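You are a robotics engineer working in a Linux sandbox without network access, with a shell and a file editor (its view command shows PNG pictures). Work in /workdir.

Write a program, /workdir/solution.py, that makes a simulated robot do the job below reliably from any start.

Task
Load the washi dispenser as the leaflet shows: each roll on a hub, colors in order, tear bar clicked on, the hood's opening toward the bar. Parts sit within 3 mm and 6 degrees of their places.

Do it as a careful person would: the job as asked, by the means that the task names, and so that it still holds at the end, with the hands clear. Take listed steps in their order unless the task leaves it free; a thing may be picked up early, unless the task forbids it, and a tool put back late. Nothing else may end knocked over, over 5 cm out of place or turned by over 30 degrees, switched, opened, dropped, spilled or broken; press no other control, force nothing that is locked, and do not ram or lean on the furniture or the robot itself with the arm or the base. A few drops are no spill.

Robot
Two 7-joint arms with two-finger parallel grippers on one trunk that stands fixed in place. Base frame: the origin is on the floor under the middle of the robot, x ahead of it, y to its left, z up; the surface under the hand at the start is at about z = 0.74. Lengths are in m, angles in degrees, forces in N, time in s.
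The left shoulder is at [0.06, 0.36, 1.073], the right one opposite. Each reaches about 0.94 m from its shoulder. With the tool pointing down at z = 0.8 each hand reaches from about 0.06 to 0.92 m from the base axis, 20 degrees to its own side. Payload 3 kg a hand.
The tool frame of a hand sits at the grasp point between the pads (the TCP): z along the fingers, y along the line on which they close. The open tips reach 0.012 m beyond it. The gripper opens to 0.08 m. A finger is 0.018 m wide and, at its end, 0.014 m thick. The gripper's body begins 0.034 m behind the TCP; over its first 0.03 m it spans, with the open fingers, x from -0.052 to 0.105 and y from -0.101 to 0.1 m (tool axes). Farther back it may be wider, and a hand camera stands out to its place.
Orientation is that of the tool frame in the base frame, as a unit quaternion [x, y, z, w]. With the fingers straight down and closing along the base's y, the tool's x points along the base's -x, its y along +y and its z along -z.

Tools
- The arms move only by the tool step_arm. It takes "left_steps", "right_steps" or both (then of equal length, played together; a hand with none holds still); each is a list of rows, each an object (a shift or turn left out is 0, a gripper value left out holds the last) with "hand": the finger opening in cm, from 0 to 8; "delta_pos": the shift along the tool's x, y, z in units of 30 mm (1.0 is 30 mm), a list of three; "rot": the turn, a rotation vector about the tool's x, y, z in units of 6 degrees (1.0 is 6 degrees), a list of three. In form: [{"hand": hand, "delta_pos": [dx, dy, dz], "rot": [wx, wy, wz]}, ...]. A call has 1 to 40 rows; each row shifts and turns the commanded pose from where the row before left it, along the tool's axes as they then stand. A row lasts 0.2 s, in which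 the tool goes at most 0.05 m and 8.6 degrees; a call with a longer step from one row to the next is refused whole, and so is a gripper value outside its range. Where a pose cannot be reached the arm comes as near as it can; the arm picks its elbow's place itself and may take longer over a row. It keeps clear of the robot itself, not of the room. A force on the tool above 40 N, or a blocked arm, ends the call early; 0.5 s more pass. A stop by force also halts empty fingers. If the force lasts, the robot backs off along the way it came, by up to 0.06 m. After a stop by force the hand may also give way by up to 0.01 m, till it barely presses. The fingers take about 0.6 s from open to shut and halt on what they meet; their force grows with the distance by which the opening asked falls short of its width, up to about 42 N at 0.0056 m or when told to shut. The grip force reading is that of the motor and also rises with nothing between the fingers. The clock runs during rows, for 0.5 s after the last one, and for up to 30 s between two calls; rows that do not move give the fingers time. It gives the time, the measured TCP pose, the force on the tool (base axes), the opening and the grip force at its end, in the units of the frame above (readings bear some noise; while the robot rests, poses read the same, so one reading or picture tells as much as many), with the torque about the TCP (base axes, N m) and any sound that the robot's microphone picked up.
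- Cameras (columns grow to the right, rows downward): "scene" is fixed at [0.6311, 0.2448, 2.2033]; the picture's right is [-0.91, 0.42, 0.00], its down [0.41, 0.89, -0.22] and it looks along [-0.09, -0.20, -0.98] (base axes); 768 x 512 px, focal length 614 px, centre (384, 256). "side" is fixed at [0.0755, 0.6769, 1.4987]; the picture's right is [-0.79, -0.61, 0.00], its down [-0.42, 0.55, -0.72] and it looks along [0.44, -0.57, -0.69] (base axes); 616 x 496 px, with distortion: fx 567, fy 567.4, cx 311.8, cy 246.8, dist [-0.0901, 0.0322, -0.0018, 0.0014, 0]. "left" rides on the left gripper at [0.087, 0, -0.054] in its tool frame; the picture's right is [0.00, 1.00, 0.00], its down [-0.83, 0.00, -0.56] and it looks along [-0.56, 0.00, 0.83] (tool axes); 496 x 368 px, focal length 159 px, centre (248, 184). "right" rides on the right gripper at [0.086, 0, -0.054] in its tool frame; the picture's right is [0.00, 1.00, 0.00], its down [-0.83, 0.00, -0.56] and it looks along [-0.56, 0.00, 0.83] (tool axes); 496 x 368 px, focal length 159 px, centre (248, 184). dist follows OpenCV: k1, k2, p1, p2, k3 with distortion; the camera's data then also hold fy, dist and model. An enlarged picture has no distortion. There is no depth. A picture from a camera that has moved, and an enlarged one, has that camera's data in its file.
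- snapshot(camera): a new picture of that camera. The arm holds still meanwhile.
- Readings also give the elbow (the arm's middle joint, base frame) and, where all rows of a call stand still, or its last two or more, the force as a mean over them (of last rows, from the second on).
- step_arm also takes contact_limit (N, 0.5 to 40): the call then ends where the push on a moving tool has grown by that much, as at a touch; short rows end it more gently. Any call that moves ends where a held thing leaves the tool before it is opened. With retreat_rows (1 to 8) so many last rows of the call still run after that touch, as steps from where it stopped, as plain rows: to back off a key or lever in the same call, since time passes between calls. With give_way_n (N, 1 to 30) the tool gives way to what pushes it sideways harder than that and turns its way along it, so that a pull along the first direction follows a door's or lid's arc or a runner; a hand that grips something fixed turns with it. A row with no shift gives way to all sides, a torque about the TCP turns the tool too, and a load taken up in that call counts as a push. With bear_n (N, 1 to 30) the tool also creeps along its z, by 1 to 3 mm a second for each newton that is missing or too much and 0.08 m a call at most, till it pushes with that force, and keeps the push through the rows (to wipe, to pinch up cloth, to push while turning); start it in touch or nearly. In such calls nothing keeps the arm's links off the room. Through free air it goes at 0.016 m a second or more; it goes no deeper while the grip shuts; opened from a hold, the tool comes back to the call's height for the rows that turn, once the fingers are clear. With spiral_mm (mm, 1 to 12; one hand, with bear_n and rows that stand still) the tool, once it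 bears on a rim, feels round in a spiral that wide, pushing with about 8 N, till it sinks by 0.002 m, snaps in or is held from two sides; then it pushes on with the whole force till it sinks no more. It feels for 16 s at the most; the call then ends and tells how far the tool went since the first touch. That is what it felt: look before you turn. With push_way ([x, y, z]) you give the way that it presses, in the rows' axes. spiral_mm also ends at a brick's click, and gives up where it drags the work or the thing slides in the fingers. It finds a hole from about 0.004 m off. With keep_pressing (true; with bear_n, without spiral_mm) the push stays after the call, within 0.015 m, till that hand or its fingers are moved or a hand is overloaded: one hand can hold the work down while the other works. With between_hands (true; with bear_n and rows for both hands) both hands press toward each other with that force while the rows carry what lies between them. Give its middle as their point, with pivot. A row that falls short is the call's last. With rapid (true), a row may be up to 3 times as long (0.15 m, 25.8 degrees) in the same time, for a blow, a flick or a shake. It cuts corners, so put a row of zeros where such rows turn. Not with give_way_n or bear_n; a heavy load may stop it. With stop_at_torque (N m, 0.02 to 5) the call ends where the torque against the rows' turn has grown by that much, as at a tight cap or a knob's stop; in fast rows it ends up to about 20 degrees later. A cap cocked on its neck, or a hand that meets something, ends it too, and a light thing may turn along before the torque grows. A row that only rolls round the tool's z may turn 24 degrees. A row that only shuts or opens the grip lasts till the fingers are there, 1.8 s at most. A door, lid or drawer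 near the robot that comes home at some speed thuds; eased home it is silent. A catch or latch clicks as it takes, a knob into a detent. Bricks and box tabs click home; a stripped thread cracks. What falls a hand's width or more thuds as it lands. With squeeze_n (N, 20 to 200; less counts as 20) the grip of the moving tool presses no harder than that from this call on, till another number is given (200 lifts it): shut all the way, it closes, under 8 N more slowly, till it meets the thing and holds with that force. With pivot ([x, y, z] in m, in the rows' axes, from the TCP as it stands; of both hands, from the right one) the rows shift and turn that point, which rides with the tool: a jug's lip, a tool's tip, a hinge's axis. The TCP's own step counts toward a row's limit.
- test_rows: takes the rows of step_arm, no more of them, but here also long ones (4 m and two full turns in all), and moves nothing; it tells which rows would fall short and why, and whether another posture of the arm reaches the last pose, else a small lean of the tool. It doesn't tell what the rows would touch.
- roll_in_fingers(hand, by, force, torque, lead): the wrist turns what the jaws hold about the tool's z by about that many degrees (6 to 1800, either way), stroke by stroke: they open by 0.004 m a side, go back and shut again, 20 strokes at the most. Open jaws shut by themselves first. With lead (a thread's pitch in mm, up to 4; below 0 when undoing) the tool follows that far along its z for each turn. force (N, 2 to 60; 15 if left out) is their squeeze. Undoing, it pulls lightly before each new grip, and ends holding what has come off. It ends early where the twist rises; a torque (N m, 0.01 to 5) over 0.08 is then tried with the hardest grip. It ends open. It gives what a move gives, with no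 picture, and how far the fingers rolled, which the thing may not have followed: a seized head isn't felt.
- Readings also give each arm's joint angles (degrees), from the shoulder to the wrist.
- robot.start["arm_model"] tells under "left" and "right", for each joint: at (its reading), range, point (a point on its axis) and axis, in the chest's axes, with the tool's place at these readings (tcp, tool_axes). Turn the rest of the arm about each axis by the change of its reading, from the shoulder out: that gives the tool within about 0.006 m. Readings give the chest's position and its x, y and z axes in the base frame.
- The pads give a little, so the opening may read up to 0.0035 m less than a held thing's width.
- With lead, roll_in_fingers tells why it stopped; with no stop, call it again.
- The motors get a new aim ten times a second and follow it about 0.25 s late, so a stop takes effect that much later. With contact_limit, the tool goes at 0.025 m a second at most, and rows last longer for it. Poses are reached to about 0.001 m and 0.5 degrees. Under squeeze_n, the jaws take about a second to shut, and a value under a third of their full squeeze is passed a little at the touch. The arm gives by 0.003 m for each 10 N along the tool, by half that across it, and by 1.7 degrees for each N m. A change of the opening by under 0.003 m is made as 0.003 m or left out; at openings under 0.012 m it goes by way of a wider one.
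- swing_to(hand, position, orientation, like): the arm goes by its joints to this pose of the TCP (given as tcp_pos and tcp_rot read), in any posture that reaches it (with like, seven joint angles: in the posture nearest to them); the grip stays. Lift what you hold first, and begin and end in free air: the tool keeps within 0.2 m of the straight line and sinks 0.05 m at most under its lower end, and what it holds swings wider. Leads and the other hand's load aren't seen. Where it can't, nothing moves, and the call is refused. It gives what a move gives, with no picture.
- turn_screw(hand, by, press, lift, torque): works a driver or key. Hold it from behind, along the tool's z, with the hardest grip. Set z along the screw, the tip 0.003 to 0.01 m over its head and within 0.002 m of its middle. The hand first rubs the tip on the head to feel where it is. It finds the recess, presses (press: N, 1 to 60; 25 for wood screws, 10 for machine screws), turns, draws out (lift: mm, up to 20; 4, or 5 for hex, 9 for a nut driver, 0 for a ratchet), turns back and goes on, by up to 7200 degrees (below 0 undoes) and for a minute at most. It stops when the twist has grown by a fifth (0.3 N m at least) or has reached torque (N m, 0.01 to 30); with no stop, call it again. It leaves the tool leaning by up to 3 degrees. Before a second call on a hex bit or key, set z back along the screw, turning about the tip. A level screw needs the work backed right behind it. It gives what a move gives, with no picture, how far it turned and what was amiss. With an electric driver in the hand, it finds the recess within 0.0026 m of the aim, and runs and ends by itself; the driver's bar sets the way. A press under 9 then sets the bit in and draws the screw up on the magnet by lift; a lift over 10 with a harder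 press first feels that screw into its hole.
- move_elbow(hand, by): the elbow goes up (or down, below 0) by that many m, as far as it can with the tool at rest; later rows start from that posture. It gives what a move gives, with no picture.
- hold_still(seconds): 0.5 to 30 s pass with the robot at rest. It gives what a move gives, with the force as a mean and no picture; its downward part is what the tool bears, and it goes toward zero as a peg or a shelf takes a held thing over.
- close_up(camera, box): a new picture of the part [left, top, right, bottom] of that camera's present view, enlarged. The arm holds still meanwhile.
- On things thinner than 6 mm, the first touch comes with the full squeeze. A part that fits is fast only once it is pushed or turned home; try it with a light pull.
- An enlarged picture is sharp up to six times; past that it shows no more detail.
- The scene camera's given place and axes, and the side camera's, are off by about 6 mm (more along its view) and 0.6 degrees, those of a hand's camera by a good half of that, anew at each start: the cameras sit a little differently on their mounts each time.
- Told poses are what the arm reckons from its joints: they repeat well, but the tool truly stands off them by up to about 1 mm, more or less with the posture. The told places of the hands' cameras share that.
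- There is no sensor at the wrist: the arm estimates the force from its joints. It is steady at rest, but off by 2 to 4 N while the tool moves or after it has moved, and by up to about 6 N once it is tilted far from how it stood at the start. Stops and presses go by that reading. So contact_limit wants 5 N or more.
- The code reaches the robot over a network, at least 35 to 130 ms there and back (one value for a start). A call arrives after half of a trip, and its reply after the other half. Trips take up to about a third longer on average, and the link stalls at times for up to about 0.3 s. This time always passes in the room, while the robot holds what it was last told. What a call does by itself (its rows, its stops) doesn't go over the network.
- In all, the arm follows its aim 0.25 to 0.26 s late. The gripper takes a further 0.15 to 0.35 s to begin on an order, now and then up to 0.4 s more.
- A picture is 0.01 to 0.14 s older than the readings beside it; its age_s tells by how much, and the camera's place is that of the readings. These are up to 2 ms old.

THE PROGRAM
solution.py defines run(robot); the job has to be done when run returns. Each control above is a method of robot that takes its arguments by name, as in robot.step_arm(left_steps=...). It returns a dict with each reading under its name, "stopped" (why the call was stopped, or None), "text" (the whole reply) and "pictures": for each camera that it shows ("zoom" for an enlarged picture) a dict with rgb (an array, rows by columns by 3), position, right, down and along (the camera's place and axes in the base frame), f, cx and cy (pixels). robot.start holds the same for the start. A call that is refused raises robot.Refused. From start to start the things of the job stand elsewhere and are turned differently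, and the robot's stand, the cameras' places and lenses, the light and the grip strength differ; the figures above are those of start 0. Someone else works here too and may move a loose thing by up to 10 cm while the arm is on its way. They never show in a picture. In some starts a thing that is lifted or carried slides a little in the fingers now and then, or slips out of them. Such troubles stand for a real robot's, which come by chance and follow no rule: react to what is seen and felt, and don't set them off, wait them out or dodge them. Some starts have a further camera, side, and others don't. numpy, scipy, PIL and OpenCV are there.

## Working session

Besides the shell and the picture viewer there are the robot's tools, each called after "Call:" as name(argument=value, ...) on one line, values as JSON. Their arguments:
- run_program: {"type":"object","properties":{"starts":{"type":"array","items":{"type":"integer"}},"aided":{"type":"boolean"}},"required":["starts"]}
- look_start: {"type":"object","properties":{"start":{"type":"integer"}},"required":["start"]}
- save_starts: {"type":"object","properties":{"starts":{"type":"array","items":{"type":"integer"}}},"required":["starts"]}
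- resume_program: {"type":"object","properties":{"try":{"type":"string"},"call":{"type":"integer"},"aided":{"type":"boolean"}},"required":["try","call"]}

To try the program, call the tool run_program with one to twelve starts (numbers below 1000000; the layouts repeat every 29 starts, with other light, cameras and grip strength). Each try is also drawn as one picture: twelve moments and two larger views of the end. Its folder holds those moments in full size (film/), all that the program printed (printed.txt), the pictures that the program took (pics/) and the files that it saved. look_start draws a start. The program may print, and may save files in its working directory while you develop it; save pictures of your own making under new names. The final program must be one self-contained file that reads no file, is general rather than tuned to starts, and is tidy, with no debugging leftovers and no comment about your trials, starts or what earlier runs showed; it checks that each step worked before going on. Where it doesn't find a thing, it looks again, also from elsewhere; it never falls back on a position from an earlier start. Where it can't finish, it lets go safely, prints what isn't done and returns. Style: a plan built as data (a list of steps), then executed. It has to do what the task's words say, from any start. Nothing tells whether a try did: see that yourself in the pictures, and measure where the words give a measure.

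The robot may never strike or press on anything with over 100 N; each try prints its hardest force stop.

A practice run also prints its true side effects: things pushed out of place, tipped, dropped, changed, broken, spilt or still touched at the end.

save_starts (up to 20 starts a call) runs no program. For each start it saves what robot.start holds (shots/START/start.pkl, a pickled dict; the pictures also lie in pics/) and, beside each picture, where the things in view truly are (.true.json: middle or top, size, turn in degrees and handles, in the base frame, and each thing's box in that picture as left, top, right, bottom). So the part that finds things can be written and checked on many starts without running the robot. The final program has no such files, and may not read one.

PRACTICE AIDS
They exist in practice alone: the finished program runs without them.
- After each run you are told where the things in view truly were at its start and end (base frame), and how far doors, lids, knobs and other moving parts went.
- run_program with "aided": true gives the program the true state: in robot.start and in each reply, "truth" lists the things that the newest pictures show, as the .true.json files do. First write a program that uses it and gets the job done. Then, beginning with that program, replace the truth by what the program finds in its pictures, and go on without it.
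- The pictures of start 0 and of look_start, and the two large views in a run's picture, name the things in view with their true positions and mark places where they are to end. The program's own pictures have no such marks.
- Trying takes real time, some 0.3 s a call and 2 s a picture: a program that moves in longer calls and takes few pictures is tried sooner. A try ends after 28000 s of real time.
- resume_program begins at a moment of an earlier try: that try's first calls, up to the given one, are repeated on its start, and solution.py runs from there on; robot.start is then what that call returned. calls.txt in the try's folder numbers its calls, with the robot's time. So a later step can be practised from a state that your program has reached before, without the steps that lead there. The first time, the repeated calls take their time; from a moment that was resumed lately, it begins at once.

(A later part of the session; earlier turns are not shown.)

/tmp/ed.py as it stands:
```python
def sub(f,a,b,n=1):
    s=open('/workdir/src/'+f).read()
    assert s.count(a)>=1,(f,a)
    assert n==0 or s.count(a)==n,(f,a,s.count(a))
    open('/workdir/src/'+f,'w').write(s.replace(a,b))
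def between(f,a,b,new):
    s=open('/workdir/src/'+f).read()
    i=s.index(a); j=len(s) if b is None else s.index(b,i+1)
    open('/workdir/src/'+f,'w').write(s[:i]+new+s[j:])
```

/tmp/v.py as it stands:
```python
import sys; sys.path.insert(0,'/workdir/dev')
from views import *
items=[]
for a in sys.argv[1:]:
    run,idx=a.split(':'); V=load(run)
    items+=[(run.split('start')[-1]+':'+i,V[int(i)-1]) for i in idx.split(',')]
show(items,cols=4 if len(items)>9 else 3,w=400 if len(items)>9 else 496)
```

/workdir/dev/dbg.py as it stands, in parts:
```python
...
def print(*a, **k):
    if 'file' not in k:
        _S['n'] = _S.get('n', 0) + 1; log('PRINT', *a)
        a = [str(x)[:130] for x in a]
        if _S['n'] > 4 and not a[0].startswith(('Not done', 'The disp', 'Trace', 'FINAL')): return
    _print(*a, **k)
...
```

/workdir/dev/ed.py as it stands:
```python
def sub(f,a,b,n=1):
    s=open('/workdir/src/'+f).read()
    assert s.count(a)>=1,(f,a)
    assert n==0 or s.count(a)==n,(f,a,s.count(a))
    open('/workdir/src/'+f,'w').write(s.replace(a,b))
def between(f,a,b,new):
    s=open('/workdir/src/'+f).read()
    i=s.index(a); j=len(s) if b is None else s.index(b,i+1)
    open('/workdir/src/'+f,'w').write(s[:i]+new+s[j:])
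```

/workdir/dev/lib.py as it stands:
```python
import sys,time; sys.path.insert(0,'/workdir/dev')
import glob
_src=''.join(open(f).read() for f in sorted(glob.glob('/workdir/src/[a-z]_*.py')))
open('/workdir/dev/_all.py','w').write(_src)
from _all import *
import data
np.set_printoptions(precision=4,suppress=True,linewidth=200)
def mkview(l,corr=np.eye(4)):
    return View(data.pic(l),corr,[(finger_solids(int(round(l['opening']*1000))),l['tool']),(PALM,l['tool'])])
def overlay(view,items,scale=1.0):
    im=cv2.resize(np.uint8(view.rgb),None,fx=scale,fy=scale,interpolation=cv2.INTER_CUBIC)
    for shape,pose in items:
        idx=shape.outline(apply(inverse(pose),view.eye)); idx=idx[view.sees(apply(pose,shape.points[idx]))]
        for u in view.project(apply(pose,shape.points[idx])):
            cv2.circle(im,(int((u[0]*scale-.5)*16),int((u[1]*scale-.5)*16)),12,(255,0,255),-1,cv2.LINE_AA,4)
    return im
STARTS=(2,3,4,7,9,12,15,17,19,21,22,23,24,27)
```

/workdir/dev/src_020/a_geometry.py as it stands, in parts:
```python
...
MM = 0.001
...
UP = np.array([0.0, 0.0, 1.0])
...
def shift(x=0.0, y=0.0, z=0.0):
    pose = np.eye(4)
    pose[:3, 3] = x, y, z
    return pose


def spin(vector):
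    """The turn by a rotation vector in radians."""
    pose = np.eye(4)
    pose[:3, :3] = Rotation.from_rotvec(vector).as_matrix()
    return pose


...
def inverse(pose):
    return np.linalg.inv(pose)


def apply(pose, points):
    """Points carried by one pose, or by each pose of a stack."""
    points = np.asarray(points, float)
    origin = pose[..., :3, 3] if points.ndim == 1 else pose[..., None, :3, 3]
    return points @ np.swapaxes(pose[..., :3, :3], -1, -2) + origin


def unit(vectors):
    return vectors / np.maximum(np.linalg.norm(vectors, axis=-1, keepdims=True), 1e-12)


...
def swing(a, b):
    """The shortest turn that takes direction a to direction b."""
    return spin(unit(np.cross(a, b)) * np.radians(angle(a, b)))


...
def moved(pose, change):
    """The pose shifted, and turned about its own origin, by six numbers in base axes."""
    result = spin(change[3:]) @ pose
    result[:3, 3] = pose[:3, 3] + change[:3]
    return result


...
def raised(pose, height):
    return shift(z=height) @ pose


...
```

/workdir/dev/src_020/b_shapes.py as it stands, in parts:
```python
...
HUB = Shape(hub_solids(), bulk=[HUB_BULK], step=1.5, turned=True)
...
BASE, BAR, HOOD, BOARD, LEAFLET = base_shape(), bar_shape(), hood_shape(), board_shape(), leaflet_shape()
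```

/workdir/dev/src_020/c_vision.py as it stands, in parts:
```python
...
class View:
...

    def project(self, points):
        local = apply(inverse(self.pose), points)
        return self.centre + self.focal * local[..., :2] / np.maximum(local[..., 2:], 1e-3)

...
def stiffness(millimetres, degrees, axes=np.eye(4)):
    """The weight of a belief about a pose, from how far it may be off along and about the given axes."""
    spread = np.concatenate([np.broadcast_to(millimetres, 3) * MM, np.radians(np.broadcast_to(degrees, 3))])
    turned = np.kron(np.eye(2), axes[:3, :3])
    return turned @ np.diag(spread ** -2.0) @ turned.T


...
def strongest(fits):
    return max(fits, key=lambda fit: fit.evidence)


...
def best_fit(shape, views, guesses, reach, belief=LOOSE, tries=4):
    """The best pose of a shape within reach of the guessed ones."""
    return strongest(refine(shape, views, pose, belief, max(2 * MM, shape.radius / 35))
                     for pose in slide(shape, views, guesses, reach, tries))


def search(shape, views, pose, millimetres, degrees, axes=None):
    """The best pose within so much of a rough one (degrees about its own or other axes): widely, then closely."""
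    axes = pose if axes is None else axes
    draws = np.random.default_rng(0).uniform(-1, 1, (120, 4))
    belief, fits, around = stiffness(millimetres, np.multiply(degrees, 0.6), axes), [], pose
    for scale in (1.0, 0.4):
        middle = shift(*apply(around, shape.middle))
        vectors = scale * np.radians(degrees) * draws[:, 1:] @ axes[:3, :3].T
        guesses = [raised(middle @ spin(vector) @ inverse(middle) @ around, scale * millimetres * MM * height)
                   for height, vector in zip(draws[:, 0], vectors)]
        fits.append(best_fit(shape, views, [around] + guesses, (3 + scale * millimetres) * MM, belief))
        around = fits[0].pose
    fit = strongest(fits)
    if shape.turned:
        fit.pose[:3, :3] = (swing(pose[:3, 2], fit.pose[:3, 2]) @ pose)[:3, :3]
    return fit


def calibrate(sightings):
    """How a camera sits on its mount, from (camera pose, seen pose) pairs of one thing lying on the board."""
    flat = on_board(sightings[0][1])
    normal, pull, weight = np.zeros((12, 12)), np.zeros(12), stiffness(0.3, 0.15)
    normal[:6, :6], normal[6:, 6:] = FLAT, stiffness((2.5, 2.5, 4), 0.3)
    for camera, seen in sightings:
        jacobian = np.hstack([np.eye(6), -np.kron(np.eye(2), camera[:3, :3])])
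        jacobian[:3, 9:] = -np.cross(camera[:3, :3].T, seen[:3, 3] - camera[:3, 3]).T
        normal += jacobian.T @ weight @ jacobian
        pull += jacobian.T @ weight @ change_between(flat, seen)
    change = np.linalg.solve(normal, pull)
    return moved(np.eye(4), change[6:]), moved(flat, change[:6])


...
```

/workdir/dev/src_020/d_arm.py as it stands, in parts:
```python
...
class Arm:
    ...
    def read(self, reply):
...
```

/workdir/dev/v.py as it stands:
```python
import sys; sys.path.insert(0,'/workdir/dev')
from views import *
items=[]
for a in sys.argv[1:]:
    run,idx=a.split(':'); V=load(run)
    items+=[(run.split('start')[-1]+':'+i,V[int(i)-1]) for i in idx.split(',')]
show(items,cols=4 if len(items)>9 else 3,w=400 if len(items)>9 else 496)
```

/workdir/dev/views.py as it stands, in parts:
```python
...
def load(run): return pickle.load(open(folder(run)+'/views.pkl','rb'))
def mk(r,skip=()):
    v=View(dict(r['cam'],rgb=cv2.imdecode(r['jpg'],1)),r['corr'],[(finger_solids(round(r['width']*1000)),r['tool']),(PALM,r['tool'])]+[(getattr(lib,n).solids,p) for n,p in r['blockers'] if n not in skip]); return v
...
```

```bash
cd /workdir; s(){ echo "== $1"; sed -n "$2p" runs/$1/log.txt | grep -v -E "unwind|test_rows|withdraw" | cut -c1-190; }; s 021_start31 268,296; s 021_start32 124,150; s 021_start45 48,72; s 021_start50 156,176
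```

```text
== 021_start31
  668 c469 v94    track HUB:0.81 ROLL:0.90 roll 5 ROLL (0.512,0.236,0.753) t0 err(-32.4,-11.1,-3.8) T0
  671 c473 v95    measure_load HUB:0.83 w33.6 held(-6.4,-0.4,11.7) ax(41,0,-40) hub HUB (0.511,0.236,0.784) t1 err(0.2,-0.1,-0.0) T1
  671 c473 v95    track HUB:0.83 ROLL:0.89 roll 5 ROLL (0.507,0.234,0.753) t0 err(-36.6,-12.6,-4.3) T0
  676 c477 v95    feel short 0.6
  678 c480 v96    inspect ROLL_WITH_HUB_UP:0.44 roll 5 ROLL_WITH_HUB_UP (0.508,0.234,0.758) t4 err(-35.8,-12.7,1.3) T0
  678 c480 v96   > hang_roll roll 5
  678 c480 v96    choose roll 5 right cost 0.9 (0.507,0.234,0.771) yaw4 lean4
  686 c482 v96    travel r (0.508,0.235,0.825) yaw4 lean4 J(75,56,-30,77,27,52,38)
  686 c483 v97     ! inspect the roll 5 is not where it was ROLL_WITH_HUB_UP:0.33
  686 c483 v97    ! hang_roll the roll 5 is not where it was ROLL_WITH_HUB_UP:0.33
  686 c483 v97   PRINT hang roll 5 in its bay: the roll 5 is not where it was
  693 c487 v97    travel r (0.600,-0.150,1.030) yaw0 lean8 J(64,16,-47,108,16,69,10)
  696 c489 v97    travel l (0.599,0.251,1.029) yaw-0 lean8 J(-16,8,28,115,-2,66,13)
  696 c499 v107  survey 
        base BASE (0.570,0.030,0.773) t0 y138.3 err(-0.1,0.7,0.4) T0 Y138.0
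        roll 1 ROLL_ON_HUB (0.613,-0.020,0.788) t90 err(0.1,-0.8,0.5) T90 h4
        roll 2 ROLL_ON_HUB (0.589,0.002,0.788) t90 err(0.8,-0.1,0.5) T90 h27
        roll 3 ROLL_ON_HUB (0.564,0.024,0.788) t90 err(-0.5,-0.4,0.5) T90 h49
        roll 4 ROLL_ON_HUB (0.540,0.045,0.788) t90 err(-0.8,0.2,0.5) T90 h122
        roll 5 ROLL (0.543,0.247,0.757) t6 err(-1.0,-0.2,-0.0) T0 h-83
        hood HOOD (0.658,0.293,0.786) t0 y80.7 err(-1.7,-0.3,0.6) T0 Y81.0
        tear bar BAR (0.682,-0.194,0.760) t90 y90.1 err(1.6,0.8,-3.3) T0 Y-90.0
        hub HUB (0.506,0.234,0.767) t4 err(-0.6,-0.1,3.5) T0 [10s]
  696 c499 v107  > insert_hub roll 5
  696 c499 v107   > ferry
  696 c499 v107    choose roll 5 right cost 1.1 (0.542,0.246,0.764) yaw-167 lean6
  711 c501 v107     travel l (0.549,0.600,1.050) yaw0 lean0 J(-33,1,7,121,-0,59,-26)
  718 c503 v107    travel r (0.543,0.243,0.817) yaw-168 lean5 J(53,57,-2,70,-0,49,-140)
== 021_start32
  343 c251 v76   > insert_hub roll 3
  343 c251 v76    choose hub right cost 0.5 (0.533,-0.448,0.780) yaw60 lean15
  351 c253 v76     travel l (0.550,0.599,1.053) yaw-0 lean0 J(31,1,-57,120,1,59,-27)
  357 c256 v76    travel r (0.533,-0.448,0.835) yaw60 lean15 J(-20,17,12,136,-29,38,-44)
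  357 c257 v77     ! inspect the hub is not where it was HUB:0.11
  357 c257 v77    ! insert_hub the hub is not where it was HUB:0.11
  357 c257 v77   PRINT put a hub into roll 3: the hub is not where it was
  363 c261 v77    travel r (0.450,-0.400,1.000) yaw60 lean0 J(-17,-22,12,153,6,49,-70)
  367 c263 v77    travel l (0.450,0.200,1.001) yaw-60 lean0 J(33,-16,-11,147,-4,49,-35)
  367 c277 v91   survey 
        base BASE (0.474,-0.163,0.773) t0 y-174.2 err(-0.5,-0.6,0.4) T0 Y-174.0
        roll 1 ROLL_ON_HUB (0.540,-0.164,0.788) t90 err(0.1,0.8,0.5) T90 h3
        roll 2 ROLL_ON_HUB (0.508,-0.167,0.788) t90 err(0.7,-0.5,0.5) T90 h25
        roll 3 ROLL (0.368,-0.026,0.756) t0 err(0.9,0.9,-0.6) T0 h47
        roll 4 ROLL (0.385,0.233,0.757) t1 err(-0.5,0.8,0.0) T0 h119
        roll 5 ROLL (0.655,0.106,0.755) t21 err(0.3,1.9,-1.1) T21 h-72
        hood HOOD (0.521,0.268,0.786) t1 y163.3 err(-1.0,1.4,0.7) T0 Y163.0
        tear bar BAR (0.380,-0.493,0.756) t10 y80.2 err(-0.5,-1.1,0.5) T7 Y-100.0
        hub HUB (0.439,-0.508,0.756) t79 err(-0.4,-0.5,0.7) T79
        hub HUB (0.317,-0.307,0.754) t90 err(-0.3,-0.9,0.5) T90
        hub HUB (0.504,-0.372,0.764) t30 err(-1.2,-0.7,1.5) T30 [20s]
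  367 c277 v91   > insert_hub roll 3
  367 c277 v91    choose hub right cost 2.0 (0.502,-0.376,0.779) yaw49 lean4
  392 c279 v91     travel l (0.550,0.601,1.050) yaw0 lean0 J(9,1,-35,121,1,58,-27)
  394 c281 v91    travel r (0.506,-0.378,0.834) yaw49 lean4 J(-17,12,13,145,-0,27,-52)
== 021_start45
  110 c84  v35      inspect ROLL:0.84 roll 1 ROLL (0.628,0.150,0.757) t1 err(0.4,-0.5,0.5) T0
  110 c84  v35   > insert_hub roll 1
  110 c84  v35    choose hub right cost 0.3 (0.662,-0.262,0.781) yaw-48 lean0
  115 c86  v35     travel l (0.551,0.601,1.049) yaw0 lean0 J(-37,1,11,120,0,58,-26)
  119 c88  v35    travel r (0.663,-0.262,0.836) yaw-48 lean0 J(4,30,6,114,-5,36,60)
  119 c89  v36     ! inspect the hub is not where it was HUB:0.19
  119 c89  v36    ! insert_hub the hub is not where it was HUB:0.19
  119 c89  v36   PRINT put a hub into roll 1: the hub is not where it was
  125 c93  v36    travel r (0.659,-0.111,1.030) yaw-0 lean8 J(7,25,18,90,-5,73,26)
  128 c95  v36    travel l (0.659,0.289,1.029) yaw-0 lean8 J(-19,18,29,102,-8,70,12)
  128 c113 v54   survey 
        base BASE (0.617,0.038,0.773) t0 y9.3 err(0.3,0.6,0.4) T0 Y9.0
        roll 1 ROLL (0.628,0.150,0.758) t0 err(-0.3,0.0,0.7) T0 h4
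        roll 2 ROLL (0.617,0.405,0.758) t1 err(0.0,-0.8,0.7) T0 h27
        roll 3 ROLL (0.659,0.311,0.758) t1 err(-0.2,-1.1,1.2) T0 h50
        roll 4 ROLL (0.543,0.157,0.757) t0 err(-0.2,-0.2,0.2) T0 h118
        roll 5 ROLL (0.490,0.242,0.752) t14 err(0.0,-0.8,-0.5) T14 h-85
        hood HOOD (0.745,0.335,0.786) t1 y90.4 err(0.1,-1.4,0.5) T0 Y-89.0
        tear bar BAR (0.759,-0.198,0.764) t1 y54.3 err(-0.7,-0.5,1.3) T0 Y-126.0
        hub HUB (0.697,-0.067,0.765) t0 err(-0.5,-0.0,2.3) T0
        hub HUB (0.670,-0.171,0.765) t31 err(-0.4,0.6,1.6) T31
        hub HUB (0.570,-0.274,0.764) t0 err(0.4,0.1,0.9) T0
        hub HUB (0.806,-0.031,0.765) t1 err(-0.5,-0.1,2.3) T0
        hub HUB (0.688,-0.246,0.767) t79 err(-0.9,1.1,1.5) T79 [20s]
== 021_start50
  322 c276 v125   choose hub left cost 0.0 (0.530,-0.215,0.780) yaw-66 lean0
  331 c278 v125    travel r (0.550,-0.600,1.050) yaw-0 lean0 J(-55,1,29,120,-1,59,-25)
  336 c280 v125   travel l (0.531,-0.216,0.837) yaw-66 lean0 J(31,56,29,74,-29,57,-2)
  336 c281 v126    ! inspect the hub is not where it was HUB:0.10
  336 c281 v126   ! insert_hub the hub is not where it was HUB:0.10
  336 c281 v126  PRINT put a hub into roll 2: the hub is not where it was
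  345 c285 v126   travel l (0.471,0.230,0.979) yaw45 lean0 J(-0,-13,18,147,6,46,58)
  349 c287 v126   travel r (0.471,-0.129,0.980) yaw-45 lean0 J(-45,-21,74,139,26,50,55)
  349 c304 v143  survey 
        base BASE (0.414,0.052,0.773) t0 y169.5 err(-0.1,-0.7,0.4) T0 Y170.0
        roll 1 ROLL_ON_HUB (0.476,0.032,0.788) t90 err(0.4,-1.6,0.5) T90 h3
        roll 2 ROLL (0.570,-0.050,0.757) t0 err(-0.7,-0.6,0.2) T0 h25
        roll 3 ROLL (0.414,0.316,0.758) t1 err(0.2,0.0,1.0) T0 h45
        roll 4 ROLL (0.472,0.401,0.757) t1 err(0.5,-0.2,0.3) T0 h116
        roll 5 ROLL (0.407,0.240,0.757) t1 err(-0.1,0.5,0.4) T0 h-71
        hood HOOD (0.668,0.314,0.780) t7 y94.4 err(6.5,1.9,-4.0) T14 Y-87.0
        tear bar BAR (0.635,-0.250,0.754) t1 y64.2 err(-0.2,-0.5,-0.5) T0 Y64.0
        hub HUB (0.405,-0.043,0.765) t3 err(0.4,-0.0,2.2) T0
        hub HUB (0.416,-0.359,0.755) t0 err(-0.6,0.6,0.9) T0
        hub HUB (0.480,-0.286,0.764) t0 err(-0.7,0.5,1.0) T0
```

```bash
cd /workdir; s(){ echo "== $1"; sed -n "$2p" runs/$1/log.txt | grep -v -E "unwind|test_rows|withdraw|^        " | cut -c1-190; }; s 021_start32 378,392; s 021_start50 246,262; s 021_start51 222,242; s 021_start52 318,370
```

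```text
== 021_start32
  773 c582 v158   choose hub left cost 4.0 (0.561,0.114,0.772) yaw-135 lean34
  778 c586 v158   feel short 0.4
  785 c590 v158   travel l (0.556,0.021,0.821) yaw-174 lean45 J(3,58,33,78,-2,88,-141)
  785 c591 v159    ! measure_load the hub does not sit in the fingers as it should HUB:0.26
  785 c591 v159   ! insert_hub the hub does not sit in the fingers as it should HUB:0.26
  785 c591 v159  PRINT put a hub into roll 5: the hub does not sit in the fingers as it should
  787 c592 v159  > empty_hands
  787 c592 v159   > set_down left
  790 c594 v159    travel l (0.468,-0.043,0.832) yaw-120 lean14 J(15,28,27,124,3,28,-84)
  790 c595 v160    measure_load HUB:0.55 w33.5 held(7.1,-0.6,12.9) ax(-41,1,-40) hub HUB (0.470,-0.039,0.818) t31 err(-0.5,0.7,-0.2) T31
  795 c598 v160    feel short 1.2
  797 c601 v161    inspect HUB:0.80 hub HUB (0.470,-0.040,0.763) t31 err(0.3,0.9,-0.3) T31
  801 c603 v161   travel l (0.450,0.201,1.000) yaw-60 lean0 J(4,-17,18,148,7,49,-43)
  804 c605 v161   travel r (0.451,-0.399,0.999) yaw60 lean0 J(-17,-22,12,153,5,49,-70)
== 021_start50
  532 c423 v161   choose roll 3 left cost 0.2 (0.570,-0.050,0.770) yaw-78 lean0
  537 c427 v161   feel short 0.3
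  539 c429 v161   > hand_over left
  542 c431 v161    travel l (0.571,-0.061,0.882) yaw-91 lean45 J(-28,64,64,116,-37,15,-46)
  542 c432 v162    measure_load ROLL_ON_HUB:0.62 w45.0 held(-1.3,0.4,13.6) ax(0,-0,-57) roll 3 ROLL_ON_HUB (0.571,-0.071,0.874) t45 err(0.1,-0.4,-0.5) T45
  548 c434 v162    travel r (0.569,-0.123,0.911) yaw90 lean45 J(3,16,14,128,66,43,-127)
  548 c435 v163    ! hand_over the other hand does not see the roll 3 ROLL_ON_HUB:0.10
  548 c435 v163   ! hang_roll the other hand does not see the roll 3 ROLL_ON_HUB:0.10
  548 c435 v163  PRINT hang roll 3 in its bay: the other hand does not see the roll 3
  553 c438 v163  > empty_hands
  553 c438 v163   > set_down left
  557 c440 v163     travel r (0.550,-0.600,1.051) yaw0 lean0 J(-25,0,-1,121,0,58,-26)
  562 c442 v163    travel l (0.589,0.048,0.826) yaw45 lean0 J(15,33,16,113,-14,36,84)
  562 c443 v164    measure_load ROLL_ON_HUB:0.64 w45.0 held(-0.9,0.2,13.3) ax(0,-0,-57) roll 3 ROLL_ON_HUB (0.589,0.049,0.812) t0 err(0.2,0.9,-0.6) T1
  568 c447 v164    feel short 1.0
  570 c450 v165    inspect ROLL_WITH_HUB_UP:0.61 roll 3 ROLL_WITH_HUB_UP (0.591,0.050,0.757) t1 err(-0.1,0.6,-0.2) T0
== 021_start51
  534 c396 v82      feel short 0.6
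  536 c399 v83      inspect ROLL:0.82 roll 5 ROLL (0.625,0.111,0.757) t1 err(-0.3,0.5,-0.2) T0
  536 c399 v83   > insert_hub roll 5
  536 c399 v83    choose hub left cost 3.7 (0.510,-0.222,0.763) yaw-178 lean49
  548 c402 v83    travel l (0.510,-0.222,0.818) yaw-178 lean49 J(95,60,-46,97,-26,18,-82)
  548 c403 v84    inspect HUB:0.68 hub HUB (0.524,-0.221,0.755) t78 err(0.3,0.5,-0.2) T79
  548 c403 v84    choose hub left cost 3.7 (0.510,-0.222,0.761) yaw-178 lean48
  553 c407 v84    feel short 0.9
  562 c414 v84    travel l (0.624,0.115,0.824) yaw-84 lean30 J(34,32,-14,115,67,37,-118)
  562 c415 v85     ! measure_load the hub does not sit in the fingers as it should HUB:0.29
  562 c415 v85    ! insert_hub the hub does not sit in the fingers as it should HUB:0.29
  562 c415 v85   PRINT put a hub into roll 5: the hub does not sit in the fingers as it should
  565 c416 v85   > empty_hands
  565 c416 v85    > set_down left
  568 c418 v85     travel l (0.610,0.188,0.833) yaw-15 lean1 J(59,35,-41,119,36,40,-21)
  568 c419 v86     measure_load HUB:0.78 w33.2 held(5.5,-0.1,19.2) ax(-27,-0,-50) hub HUB (0.605,0.190,0.813) t30 err(-0.4,-0.1,-0.5) T30
  572 c421 v86     feel short 1.0
  574 c424 v87     inspect HUB:0.76 hub HUB (0.606,0.189,0.763) t31 err(-0.6,0.0,-0.5) T31
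  577 c426 v87    travel l (0.698,0.252,1.030) yaw0 lean8 J(50,34,-52,89,27,79,-6)
  581 c428 v87    travel r (0.698,-0.149,1.028) yaw-0 lean8 J(9,29,11,82,-3,76,20)
== 021_start52
  768 c554 v102    travel l (0.791,0.277,0.897) yaw-62 lean0 J(17,45,-15,78,12,58,-62)
  774 c557 v103    travel l (0.794,0.286,0.895) yaw103 lean24 J(22,46,-28,83,52,59,76)
  774 c558 v104   examine HOOD:0.47 hood HOOD (0.801,0.262,0.783) t5 y-152.0 err(0.0,-0.1,-0.1) T5 Y-152.0 (0.03,0.15,0.10,0.66)
  774 c558 v104   choose hood left cost 0.4 (0.801,0.265,0.818) yaw-152 lean5
  784 c560 v104   travel l (0.799,0.269,0.872) yaw-152 lean5 J(3,48,4,76,2,56,-147)
  784 c561 v105   inspect HOOD:0.48 hood HOOD (0.801,0.262,0.783) t5 y-152.0 err(0.2,0.0,0.1) T5 Y-152.0
  784 c561 v105   choose hood left cost 0.4 (0.802,0.265,0.818) yaw-152 lean5
  790 c565 v105   feel short 0.3
  794 c569 v105    STOP stopped in row 4 (left hand): the held thing left the tool; the commanded pose is now the measured one
  794 c569 v105    ! travel the left arm did not get where it was sent (stopped in row 4 (left hand): the held thing left the tool; the commanded pose is now the measured one) HOOD:0.48
  794 c569 v105   ! put_hood_on the left arm did not get where it was sent (stopped in row 4 (left hand): the held thing left the tool; the commanded pose is now the measured one) HOOD:0.48
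  794 c569 v105  PRINT put the hood on: the left arm did not get where it was sent (stopped in row 4 (left hand): the held thing left the tool; the commanded pose is now the measured one)
  802 c573 v105   travel l (0.658,0.159,1.030) yaw0 lean8 J(33,22,-18,95,9,72,13)
  807 c575 v105   travel r (0.657,-0.240,1.030) yaw-0 lean8 J(-8,18,21,100,-5,70,15)
  807 c582 v112  survey 
  807 c582 v112  > put_hood_on hood
  816 c584 v112     travel r (0.552,-0.602,1.050) yaw0 lean0 J(-29,2,3,120,-0,59,-26)
  819 c586 v112    travel l (0.785,0.288,0.897) yaw-63 lean0 J(12,43,-8,81,6,56,-60)
  825 c589 v113    travel l (0.788,0.296,0.895) yaw102 lean24 J(19,44,-24,84,49,58,76)
  825 c590 v114   examine HOOD:0.46 hood HOOD (0.795,0.272,0.783) t5 y-152.9 err(-0.1,-0.2,-1.0) T5 Y-152.0 (0.02,0.36,0.05,0.69)
  825 c590 v114   choose hood left cost 0.4 (0.795,0.275,0.818) yaw-153 lean5
  835 c592 v114   travel l (0.792,0.279,0.873) yaw-153 lean6 J(-2,47,10,78,-3,55,-147)
  835 c593 v115   inspect HOOD:0.46 hood HOOD (0.795,0.272,0.783) t5 y-153.0 err(0.0,0.2,-0.7) T5 Y-152.0
  835 c593 v115   choose hood left cost 0.4 (0.796,0.275,0.818) yaw-153 lean5
  840 c597 v115   feel short 0.6
  848 c602 v115   travel l (0.688,-0.081,0.912) yaw-101 lean0 J(32,51,6,65,-5,64,-64)
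  848 c603 v116   measure_load HOOD:0.45 w11.6 held(-0.2,-0.0,70.9) ax(0,0,-57) hood HOOD (0.688,-0.081,0.877) t0 y-101.4 err(-0.0,-0.0,0.3) T0 Y-101.0
  848 c603 v116   track HOOD:0.45 BASE:0.21 base BASE (0.678,-0.077,0.773) t0 y-101.5 err(0.7,4.0,0.4) T0 Y-101.0
  852 c607 v117   measure_load HOOD:0.50 w11.6 held(-0.1,0.0,70.9) ax(0,0,-57) hood HOOD (0.687,-0.079,0.857) t1 y-101.6 err(0.9,0.4,-0.2) T1 Y-101.0
  852 c607 v117   track HOOD:0.50 BASE:0.23 base BASE (0.678,-0.075,0.773) t0 y-101.6 err(1.1,6.0,0.4) T0 Y-101.0
  858 c611 v117    STOP stopped in row 7 (left hand): the force on the tool changed by as much as was asked; the commanded pose now lies on the row's line, as far along as th
  858 c611 v117   feel short 24.4
  858 c613 v118   measure_load HOOD:0.47 w11.6 held(-1.1,0.0,71.1) ax(1,0,-57) hood HOOD (0.684,-0.077,0.855) t0 y-101.8 err(0.0,0.6,-1.3) T1 Y-101.0
  858 c613 v118   track HOOD:0.47 BASE:0.19 base BASE (0.677,-0.075,0.773) t0 y-101.9 err(-0.3,5.9,0.4) T0 Y-101.0
  864 c617 v118    STOP stopped in row 8 (left hand): the force on the tool changed by as much as was asked; the commanded pose now lies on the row's line, as far along as th
  864 c617 v118   feel short 22.2
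  865 c619 v119   measure_load HOOD:0.46 w11.6 held(-2.7,0.0,71.5) ax(2,0,-57) hood HOOD (0.684,-0.079,0.855) t1 y-102.0 err(0.2,0.5,-0.7) T3 Y-102.0
  865 c619 v119   track HOOD:0.46 BASE:0.24 base BASE (0.677,-0.076,0.773) t0 y-102.0 err(-0.4,4.9,0.4) T0 Y-101.0
  870 c622 v119    STOP stopped in row 7 (left hand): the force on the tool changed by as much as was asked; the commanded pose now lies on the row's line, as far along as th
  870 c622 v119   feel short 22.9
  870 c623 v119   ! put_hood_on the hood does not go into its place HOOD:0.46 BASE:0.24
  870 c623 v119  PRINT put the hood on: the hood does not go into its place
  872 c624 v119  > empty_hands
```

```bash
cd /workdir; sed -n 252,268p runs/021_start31/log.txt | cut -c1-190; python dev/v.py 021_start31:92,93,94,95 021_start52:115,116
```

```text
  643 c442 v88    track HUB:0.82 ROLL:0.93 roll 5 ROLL (0.538,0.244,0.757) t0 err(-4.9,-1.7,-0.2) T0
  647 c446 v89    measure_load HUB:0.79 w33.6 held(-6.3,-0.1,12.3) ax(41,0,-40) hub HUB (0.539,0.245,0.788) t1 err(0.6,0.3,-0.7) T1
  647 c446 v89    track HUB:0.79 ROLL:0.86 roll 5 ROLL (0.534,0.244,0.757) t0 err(-9.0,-2.0,-0.1) T0
  652 c450 v89     STOP stopped in row 4 (right hand): the force on the tool changed by as much as was asked; the commanded pose now lies on the row's line, as far along as t
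  652 c450 v89    feel short 5.6
  653 c452 v90    measure_load HUB:0.81 w33.6 held(-6.5,-0.4,11.4) ax(41,-0,-40) hub HUB (0.533,0.244,0.787) t0 err(0.5,0.2,0.2) T1
  653 c452 v90    track HUB:0.81 ROLL:0.89 roll 5 ROLL (0.528,0.243,0.756) t0 err(-14.8,-3.3,-0.8) T0
  656 c456 v91    measure_load HUB:0.85 w33.6 held(-6.7,-0.3,11.7) ax(41,0,-40) hub HUB (0.528,0.242,0.786) t1 err(0.0,0.2,-0.1) T1
  656 c456 v91    track HUB:0.85 ROLL:0.88 roll 5 ROLL (0.524,0.241,0.755) t0 err(-19.1,-5.1,-2.2) T0
  659 c459 v92    measure_load HUB:0.81 w33.6 held(-6.7,-0.1,11.7) ax(41,0,-40) hub HUB (0.524,0.241,0.786) t0 err(-0.1,0.6,-0.3) T1
  659 c459 v92    track HUB:0.81 ROLL:0.91 roll 5 ROLL (0.520,0.239,0.754) t0 err(-23.4,-7.1,-2.5) T0
  664 c463 v92     STOP stopped in row 5 (right hand): the force on the tool changed by as much as was asked; the commanded pose now lies on the row's line, as far along as t
  664 c463 v92    feel short 9.7
  665 c465 v93    measure_load HUB:0.81 w33.6 held(-6.7,-0.4,11.6) ax(41,0,-40) hub HUB (0.519,0.239,0.785) t1 err(0.3,0.4,-0.1) T1
  665 c465 v93    track HUB:0.81 ROLL:0.90 roll 5 ROLL (0.515,0.238,0.754) t0 err(-28.9,-9.5,-3.0) T0
  668 c469 v94    measure_load HUB:0.81 w33.6 held(-6.5,-0.4,12.1) ax(41,0,-40) hub HUB (0.516,0.237,0.784) t0 err(0.7,0.4,0.2) T1
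  668 c469 v94    track HUB:0.81 ROLL:0.90 roll 5 ROLL (0.512,0.236,0.753) t0 err(-32.4,-11.1,-3.8) T0
```

View /tmp/s.png

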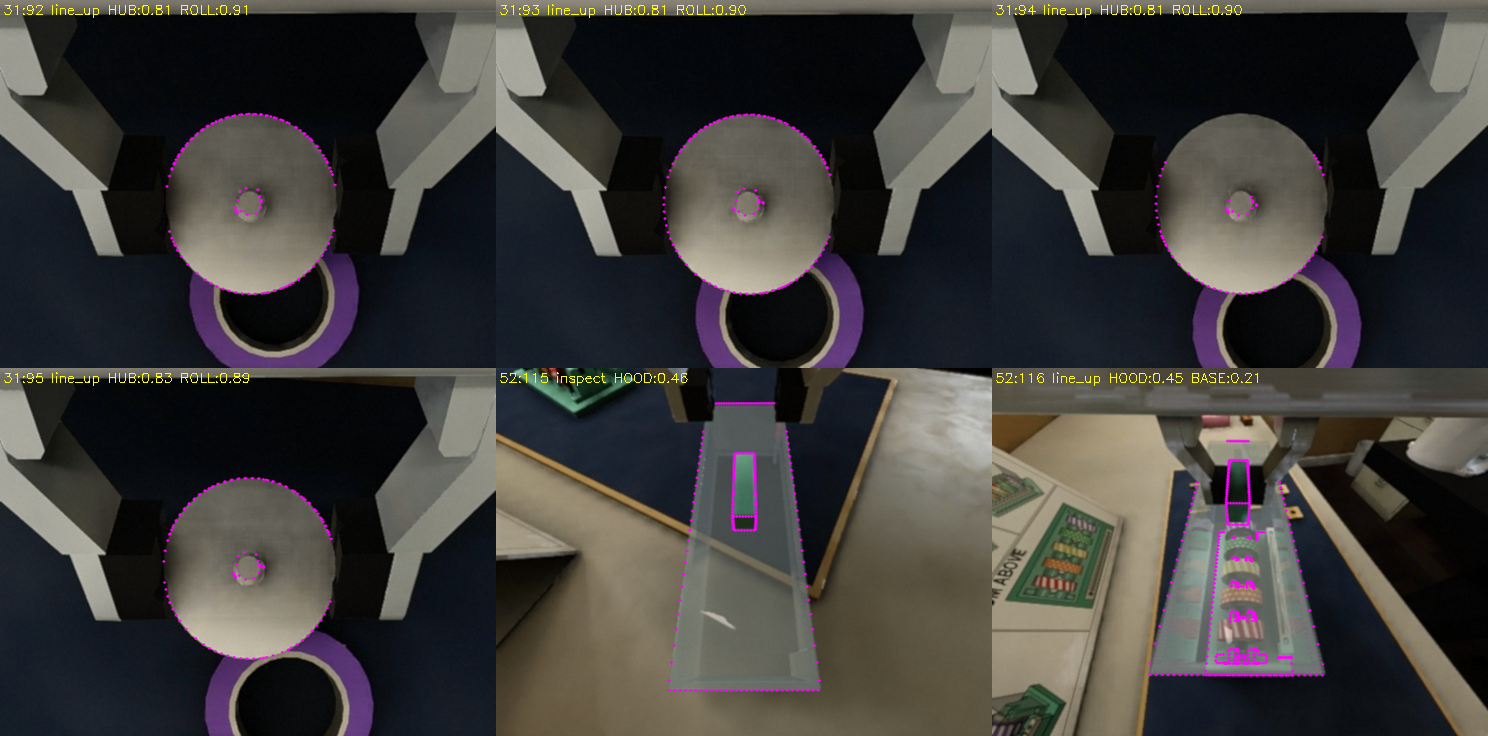

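```bash
cd /workdir; python dev/v.py 021_start32:158,159,160 021_start51:84,85,86 021_start50:161,162,163
```

```text
(no output)
```

View /tmp/s.png

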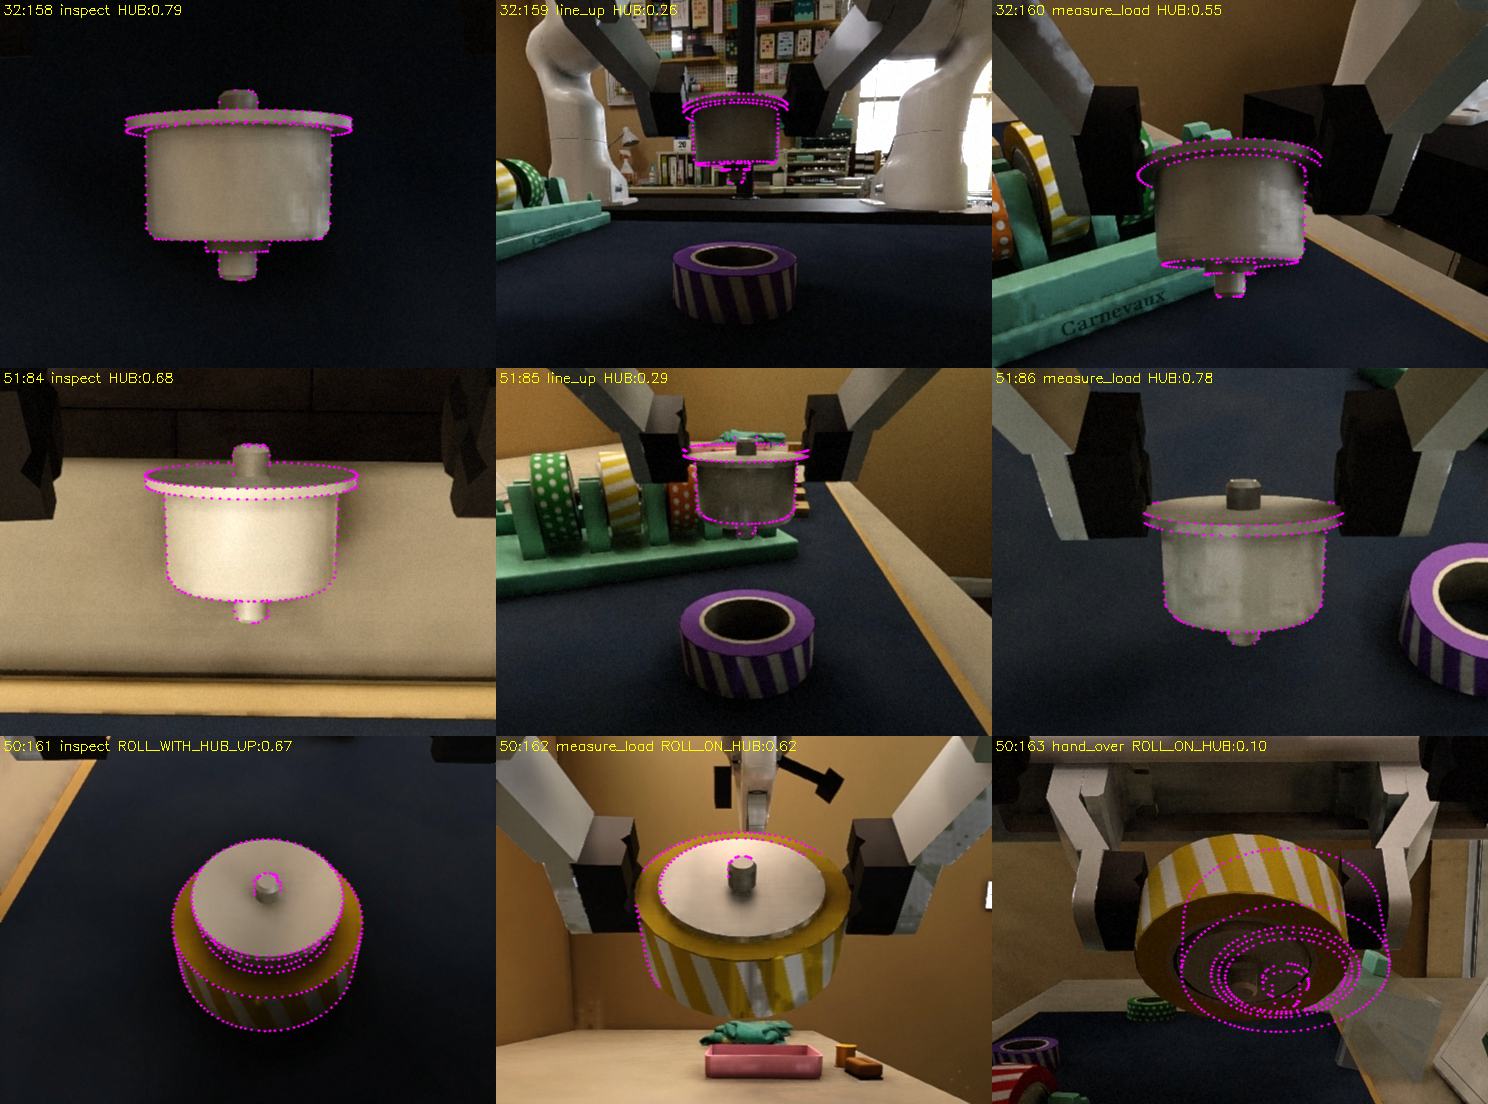

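```bash
cd /workdir; cat dev/views.py; cat dev/v.py; ls dev
```

```text
import sys; sys.path.insert(0,'/workdir/dev')
from lib import *
import lib,pickle,glob
def folder(run): 
    return sorted(glob.glob(f'/workdir/runs/{run}' if '_' in str(run) else f'/workdir/runs/*_start{run}'))[-1]
def load(run): return pickle.load(open(folder(run)+'/views.pkl','rb'))
def mk(r,skip=()):
    v=View(dict(r['cam'],rgb=cv2.imdecode(r['jpg'],1)),r['corr'],[(finger_solids(round(r['width']*1000)),r['tool']),(PALM,r['tool'])]+[(getattr(lib,n).solids,p) for n,p in r['blockers'] if n not in skip]); return v
def show(items,out='/tmp/s.png',cols=3,w=496,over=True):
    ims=[];lab=[]
    for tag,r in items:
        v=mk(r); F=r['fits']
        rolls=[k for k in F if k.startswith('ROLL')]
        keep=[k for k in F if k not in rolls or k==max(rolls,key=lambda k:F[k][1])]
        ims.append(overlay(v,[(getattr(lib,k),F[k][0]) for k in keep] if over else [],w/496)); lab.append(f"{tag} {r['who'][-1]} "+' '.join(f'{k}:{F[k][1]:.2f}' for k in keep))
    data.sheet(ims,out,min(cols,len(ims)),w,lab)
if __name__=='__main__':
    V=load(sys.argv[1]); idx=[]
    for a in sys.argv[2:]:
        if a[0]=='-': continue
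        idx+=list(range(int(a.split('-')[0]),int(a.split('-')[-1])+1))
    show([(i,V[i-1]) for i in idx],cols=2 if len(idx)<=4 else 3 if len(idx)<=9 else 4,w=744 if len(idx)<=4 else 496 if len(idx)<=9 else 400,over='-n' not in sys.argv)
import sys; sys.path.insert(0,'/workdir/dev')
from views import *
items=[]
for a in sys.argv[1:]:
    run,idx=a.split(':'); V=load(run)
    items+=[(run.split('start')[-1]+':'+i,V[int(i)-1]) for i in idx.split(',')]
show(items,cols=4 if len(items)>9 else 3,w=400 if len(items)>9 else 496)
_all.py
base.py
basem.py
build.sh
cal.pkl
cal.py
collect.py
data.py
dbg.py
dims.py
ed.py
exp.sh
fitdev.py
fix.pkl
lib.py
p3.pkl
parts.py
plan.py
src_017
src_019
src_020
stats.py
sum.py
util.py
v.py
views.py
```

```bash
cd /workdir; cat dev/lib.py; cat > /tmp/e.py <<'EOF'
import sys; sys.path.insert(0,'/workdir/dev')
from ed import *
sub('c_vision.py','''    def project(self, points):''','''    def within(self, axes):
        """The same view, told in other axes."""
        view, back = copy.copy(self), inverse(axes)
        view.pose, view.eye = back @ self.pose, apply(back, self.eye)
        view.blockers = [(solids, back @ pose) for solids, pose in self.blockers]
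        return view

    def project(self, points):''')
between('c_vision.py','def search(','def calibrate(','''def search(shape, views, pose, millimetres, degrees, axes=None):
    """The best pose within so much of a rough one (degrees about its own or other axes): widely, then closely.

    The shape is slid across the views' line of sight, whichever way that runs.
    """
    facing = swing(UP, sum(unit(view.eye - apply(pose, shape.middle)) for view in views))
    views, axes = [view.within(facing) for view in views], facing.T @ (pose if axes is None else axes)
    draws = np.random.default_rng(0).uniform(-1, 1, (120, 4))
    belief, fits, around = stiffness(millimetres, np.multiply(degrees, 0.6), axes), [], facing.T @ pose
    for scale in (1.0, 0.4):
        middle = shift(*apply(around, shape.middle))
        vectors = scale * np.radians(degrees) * draws[:, 1:] @ axes[:3, :3].T
        guesses = [raised(middle @ spin(vector) @ inverse(middle) @ around, scale * millimetres * MM * height)
                   for height, vector in zip(draws[:, 0], vectors)]
        fits.append(best_fit(shape, views, [around] + guesses, (3 + scale * millimetres) * MM, belief))
        around = fits[0].pose
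    fit = strongest(fits)
    found = facing @ fit.pose
    if shape.turned:
        found[:3, :3] = (swing(pose[:3, 2], found[:3, 2]) @ pose)[:3, :3]
    return fit._replace(pose=found)


''')
EOF
python /tmp/e.py
cat > /tmp/t.py <<'EOF'
import sys; sys.path.insert(0,'/workdir/dev')
from views import *
import lib, time, collections
src=open('/workdir/dev/src_020/c_vision.py').read()
i=src.index('def search('); j=src.index('def calibrate(')
ns=dict(vars(lib)); exec(src[i:j],ns); old=ns['search']
part=int(sys.argv[1])
runs=sorted(glob.glob('/workdir/runs/021_start*'))[part::2]
rng=np.random.default_rng(part); R=collections.defaultdict(list)
DOUBT=dict(HUB=(25,25,1),BAR=(8,7,3),HOOD=(9,9,4))
for run in runs:
    V=pickle.load(open(run+'/views.pkl','rb'))
    for n,r in enumerate(V):
        who=r['who'][-1]
        if who not in('inspect','hand_over','measure_load'): continue
        if who!='hand_over' and rng.random()>0.4: continue
        k=max(r['fits'],key=lambda k:r['fits'][k][1]); ref=r['fits'][k]
        if ref[1]<0.3: continue
        shape=getattr(lib,k); v=mk(r)
        mm,deg=(5,(2,2,2)) if who=='hand_over' else (6,DOUBT.get(k,(10,10,1)))
        prior=moved(ref[0],np.r_[rng.uniform(-1,1,3)*0.0035,ref[0][:3,:3]@np.radians(np.multiply(deg,0.5)*rng.uniform(-1,1,3))])
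        res=[]
        for f in old,lib.search:
            fit=f(shape,[v],prior,mm,deg)
            res+=[np.linalg.norm(apply(fit.pose,shape.middle)-apply(ref[0],shape.middle))*1000,fit.share]
        R[who,k].append(res)
        if res[0]>1.5 or res[2]>1.5: print(run[-7:],n+1,who,k,np.round(res,2),round(ref[1],2),flush=True)
for k,v in R.items():
    v=np.array(v); print(k,len(v),'median',np.median(v,axis=0).round(2),'bad',(v[:,0]>1.5).sum(),(v[:,2]>1.5).sum())
EOF
(OMP_NUM_THREADS=1 python /tmp/t.py 0 > /tmp/o0 2>&1 & OMP_NUM_THREADS=1 python /tmp/t.py 1 >/tmp/o1 2>&1; wait); cat /tmp/o0 /tmp/o1
```

```text
import sys,time; sys.path.insert(0,'/workdir/dev')
import glob
_src=''.join(open(f).read() for f in sorted(glob.glob('/workdir/src/[a-z]_*.py')))
open('/workdir/dev/_all.py','w').write(_src)
from _all import *
import data
np.set_printoptions(precision=4,suppress=True,linewidth=200)
def mkview(l,corr=np.eye(4)):
    return View(data.pic(l),corr,[(finger_solids(int(round(l['opening']*1000))),l['tool']),(PALM,l['tool'])])
def overlay(view,items,scale=1.0):
    im=cv2.resize(np.uint8(view.rgb),None,fx=scale,fy=scale,interpolation=cv2.INTER_CUBIC)
    for shape,pose in items:
        idx=shape.outline(apply(inverse(pose),view.eye)); idx=idx[view.sees(apply(pose,shape.points[idx]))]
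        for u in view.project(apply(pose,shape.points[idx])):
            cv2.circle(im,(int((u[0]*scale-.5)*16),int((u[1]*scale-.5)*16)),12,(255,0,255),-1,cv2.LINE_AA,4)
    return im
STARTS=(2,3,4,7,9,12,15,17,19,21,22,23,24,27)
start31 55 measure_load ROLL_ON_HUB [17.06  0.07  0.55  0.6 ] 0.59
start31 81 measure_load ROLL_ON_HUB [8.4  0.37 0.17 0.64] 0.62
start31 118 measure_load ROLL_ON_HUB [12.51  0.2   0.1   0.73] 0.65
start36 50 measure_load ROLL_ON_HUB [11.5   0.21  0.73  0.7 ] 0.61
start36 63 measure_load ROLL_ON_HUB [14.68  0.15  0.19  0.68] 0.61
start45 73 measure_load ROLL_ON_HUB [12.59  0.12  0.99  0.65] 0.61
start48 62 measure_load ROLL_ON_HUB [20.42  0.19  0.81  0.69] 0.66
start48 75 measure_load ROLL_ON_HUB [20.83  0.22  0.83  0.66] 0.68
start48 88 measure_load ROLL_ON_HUB [9.98 0.13 0.26 0.62] 0.66
start50 88 measure_load ROLL_ON_HUB [15.    0.15  1.03  0.67] 0.65
start50 149 measure_load ROLL_ON_HUB [14.56  0.22  0.48  0.63] 0.65
start50 179 measure_load ROLL_ON_HUB [13.49  0.21  0.32  0.49] 0.64
start52 93 measure_load ROLL_ON_HUB [12.03  0.11  0.52  0.63] 0.6
start52 120 measure_load HOOD [5.41 0.4  0.08 0.48] 0.47
('inspect', 'ROLL_WITH_HUB_UP') 25 median [0.03 0.63 0.02 0.62] bad 0 0
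('hand_over', 'ROLL_ON_HUB') 30 median [0.09 0.58 0.07 0.58] bad 0 0
('inspect', 'ROLL') 21 median [0.02 0.83 0.02 0.83] bad 0 0
('inspect', 'HUB') 11 median [0.02 0.76 0.02 0.76] bad 0 0
('measure_load', 'ROLL_ON_HUB') 14 median [13.04  0.2   0.5   0.64] bad 13 0
('measure_load', 'ROLL') 7 median [0.08 0.76 0.07 0.77] bad 0 0
('inspect', 'HOOD') 2 median [0.49 0.64 0.49 0.64] bad 0 0
('inspect', 'BAR') 1 median [0.91 0.63 0.9  0.63] bad 0 0
('measure_load', 'HOOD') 1 median [5.41 0.4  0.08 0.48] bad 1 0
start32 59 measure_load ROLL_ON_HUB [12.17  0.14  0.04  0.68] 0.64
start32 98 hand_over ROLL_ON_HUB [11.29  0.19  0.02  0.53] 0.54
start32 111 measure_load ROLL_ON_HUB [13.37  0.19  0.45  0.75] 0.57
start32 156 measure_load HUB [1.64 0.47 0.09 0.55] 0.56
start44 51 measure_load ROLL_ON_HUB [10.15  0.19  0.27  0.72] 0.61
start44 77 measure_load ROLL_ON_HUB [11.33  0.19  0.26  0.72] 0.63
start47 85 measure_load ROLL_ON_HUB [16.17  0.11  1.51  0.71] 0.62
start51 43 measure_load ROLL_ON_HUB [12.38  0.22  0.33  0.79] 0.62
start51 53 measure_load ROLL_ON_HUB [15.4   0.14  1.32  0.38] 0.59
start51 77 hand_over ROLL_ON_HUB [9.75 0.11 0.04 0.48] 0.48
start51 102 measure_load ROLL_ON_HUB [8.15 0.23 2.15 0.6 ] 0.63
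_start9 52 measure_load ROLL_ON_HUB [11.73  0.37  1.07  0.58] 0.6
_start9 78 measure_load ROLL_ON_HUB [15.45  0.07  1.53  0.71] 0.61
('inspect', 'ROLL_WITH_HUB_UP') 27 median [0.03 0.63 0.02 0.63] bad 0 0
('measure_load', 'ROLL_ON_HUB') 10 median [12.28  0.19  0.76  0.71] bad 10 3
('hand_over', 'ROLL_ON_HUB') 29 median [0.1  0.56 0.06 0.56] bad 2 0
('inspect', 'ROLL') 21 median [0.03 0.81 0.03 0.81] bad 0 0
('inspect', 'HUB') 14 median [0.03 0.75 0.01 0.75] bad 0 0
('measure_load', 'HUB') 2 median [0.84 0.62 0.06 0.66] bad 1 0
('inspect', 'BAR') 2 median [0.97 0.62 1.01 0.62] bad 0 0
('inspect', 'HOOD') 3 median [0.46 0.64 0.43 0.64] bad 0 0
('measure_load', 'HOOD') 1 median [0.1  0.53 0.7  0.47] bad 0 0
('measure_load', 'ROLL') 4 median [0.05 0.73 0.07 0.73] bad 0 0
```

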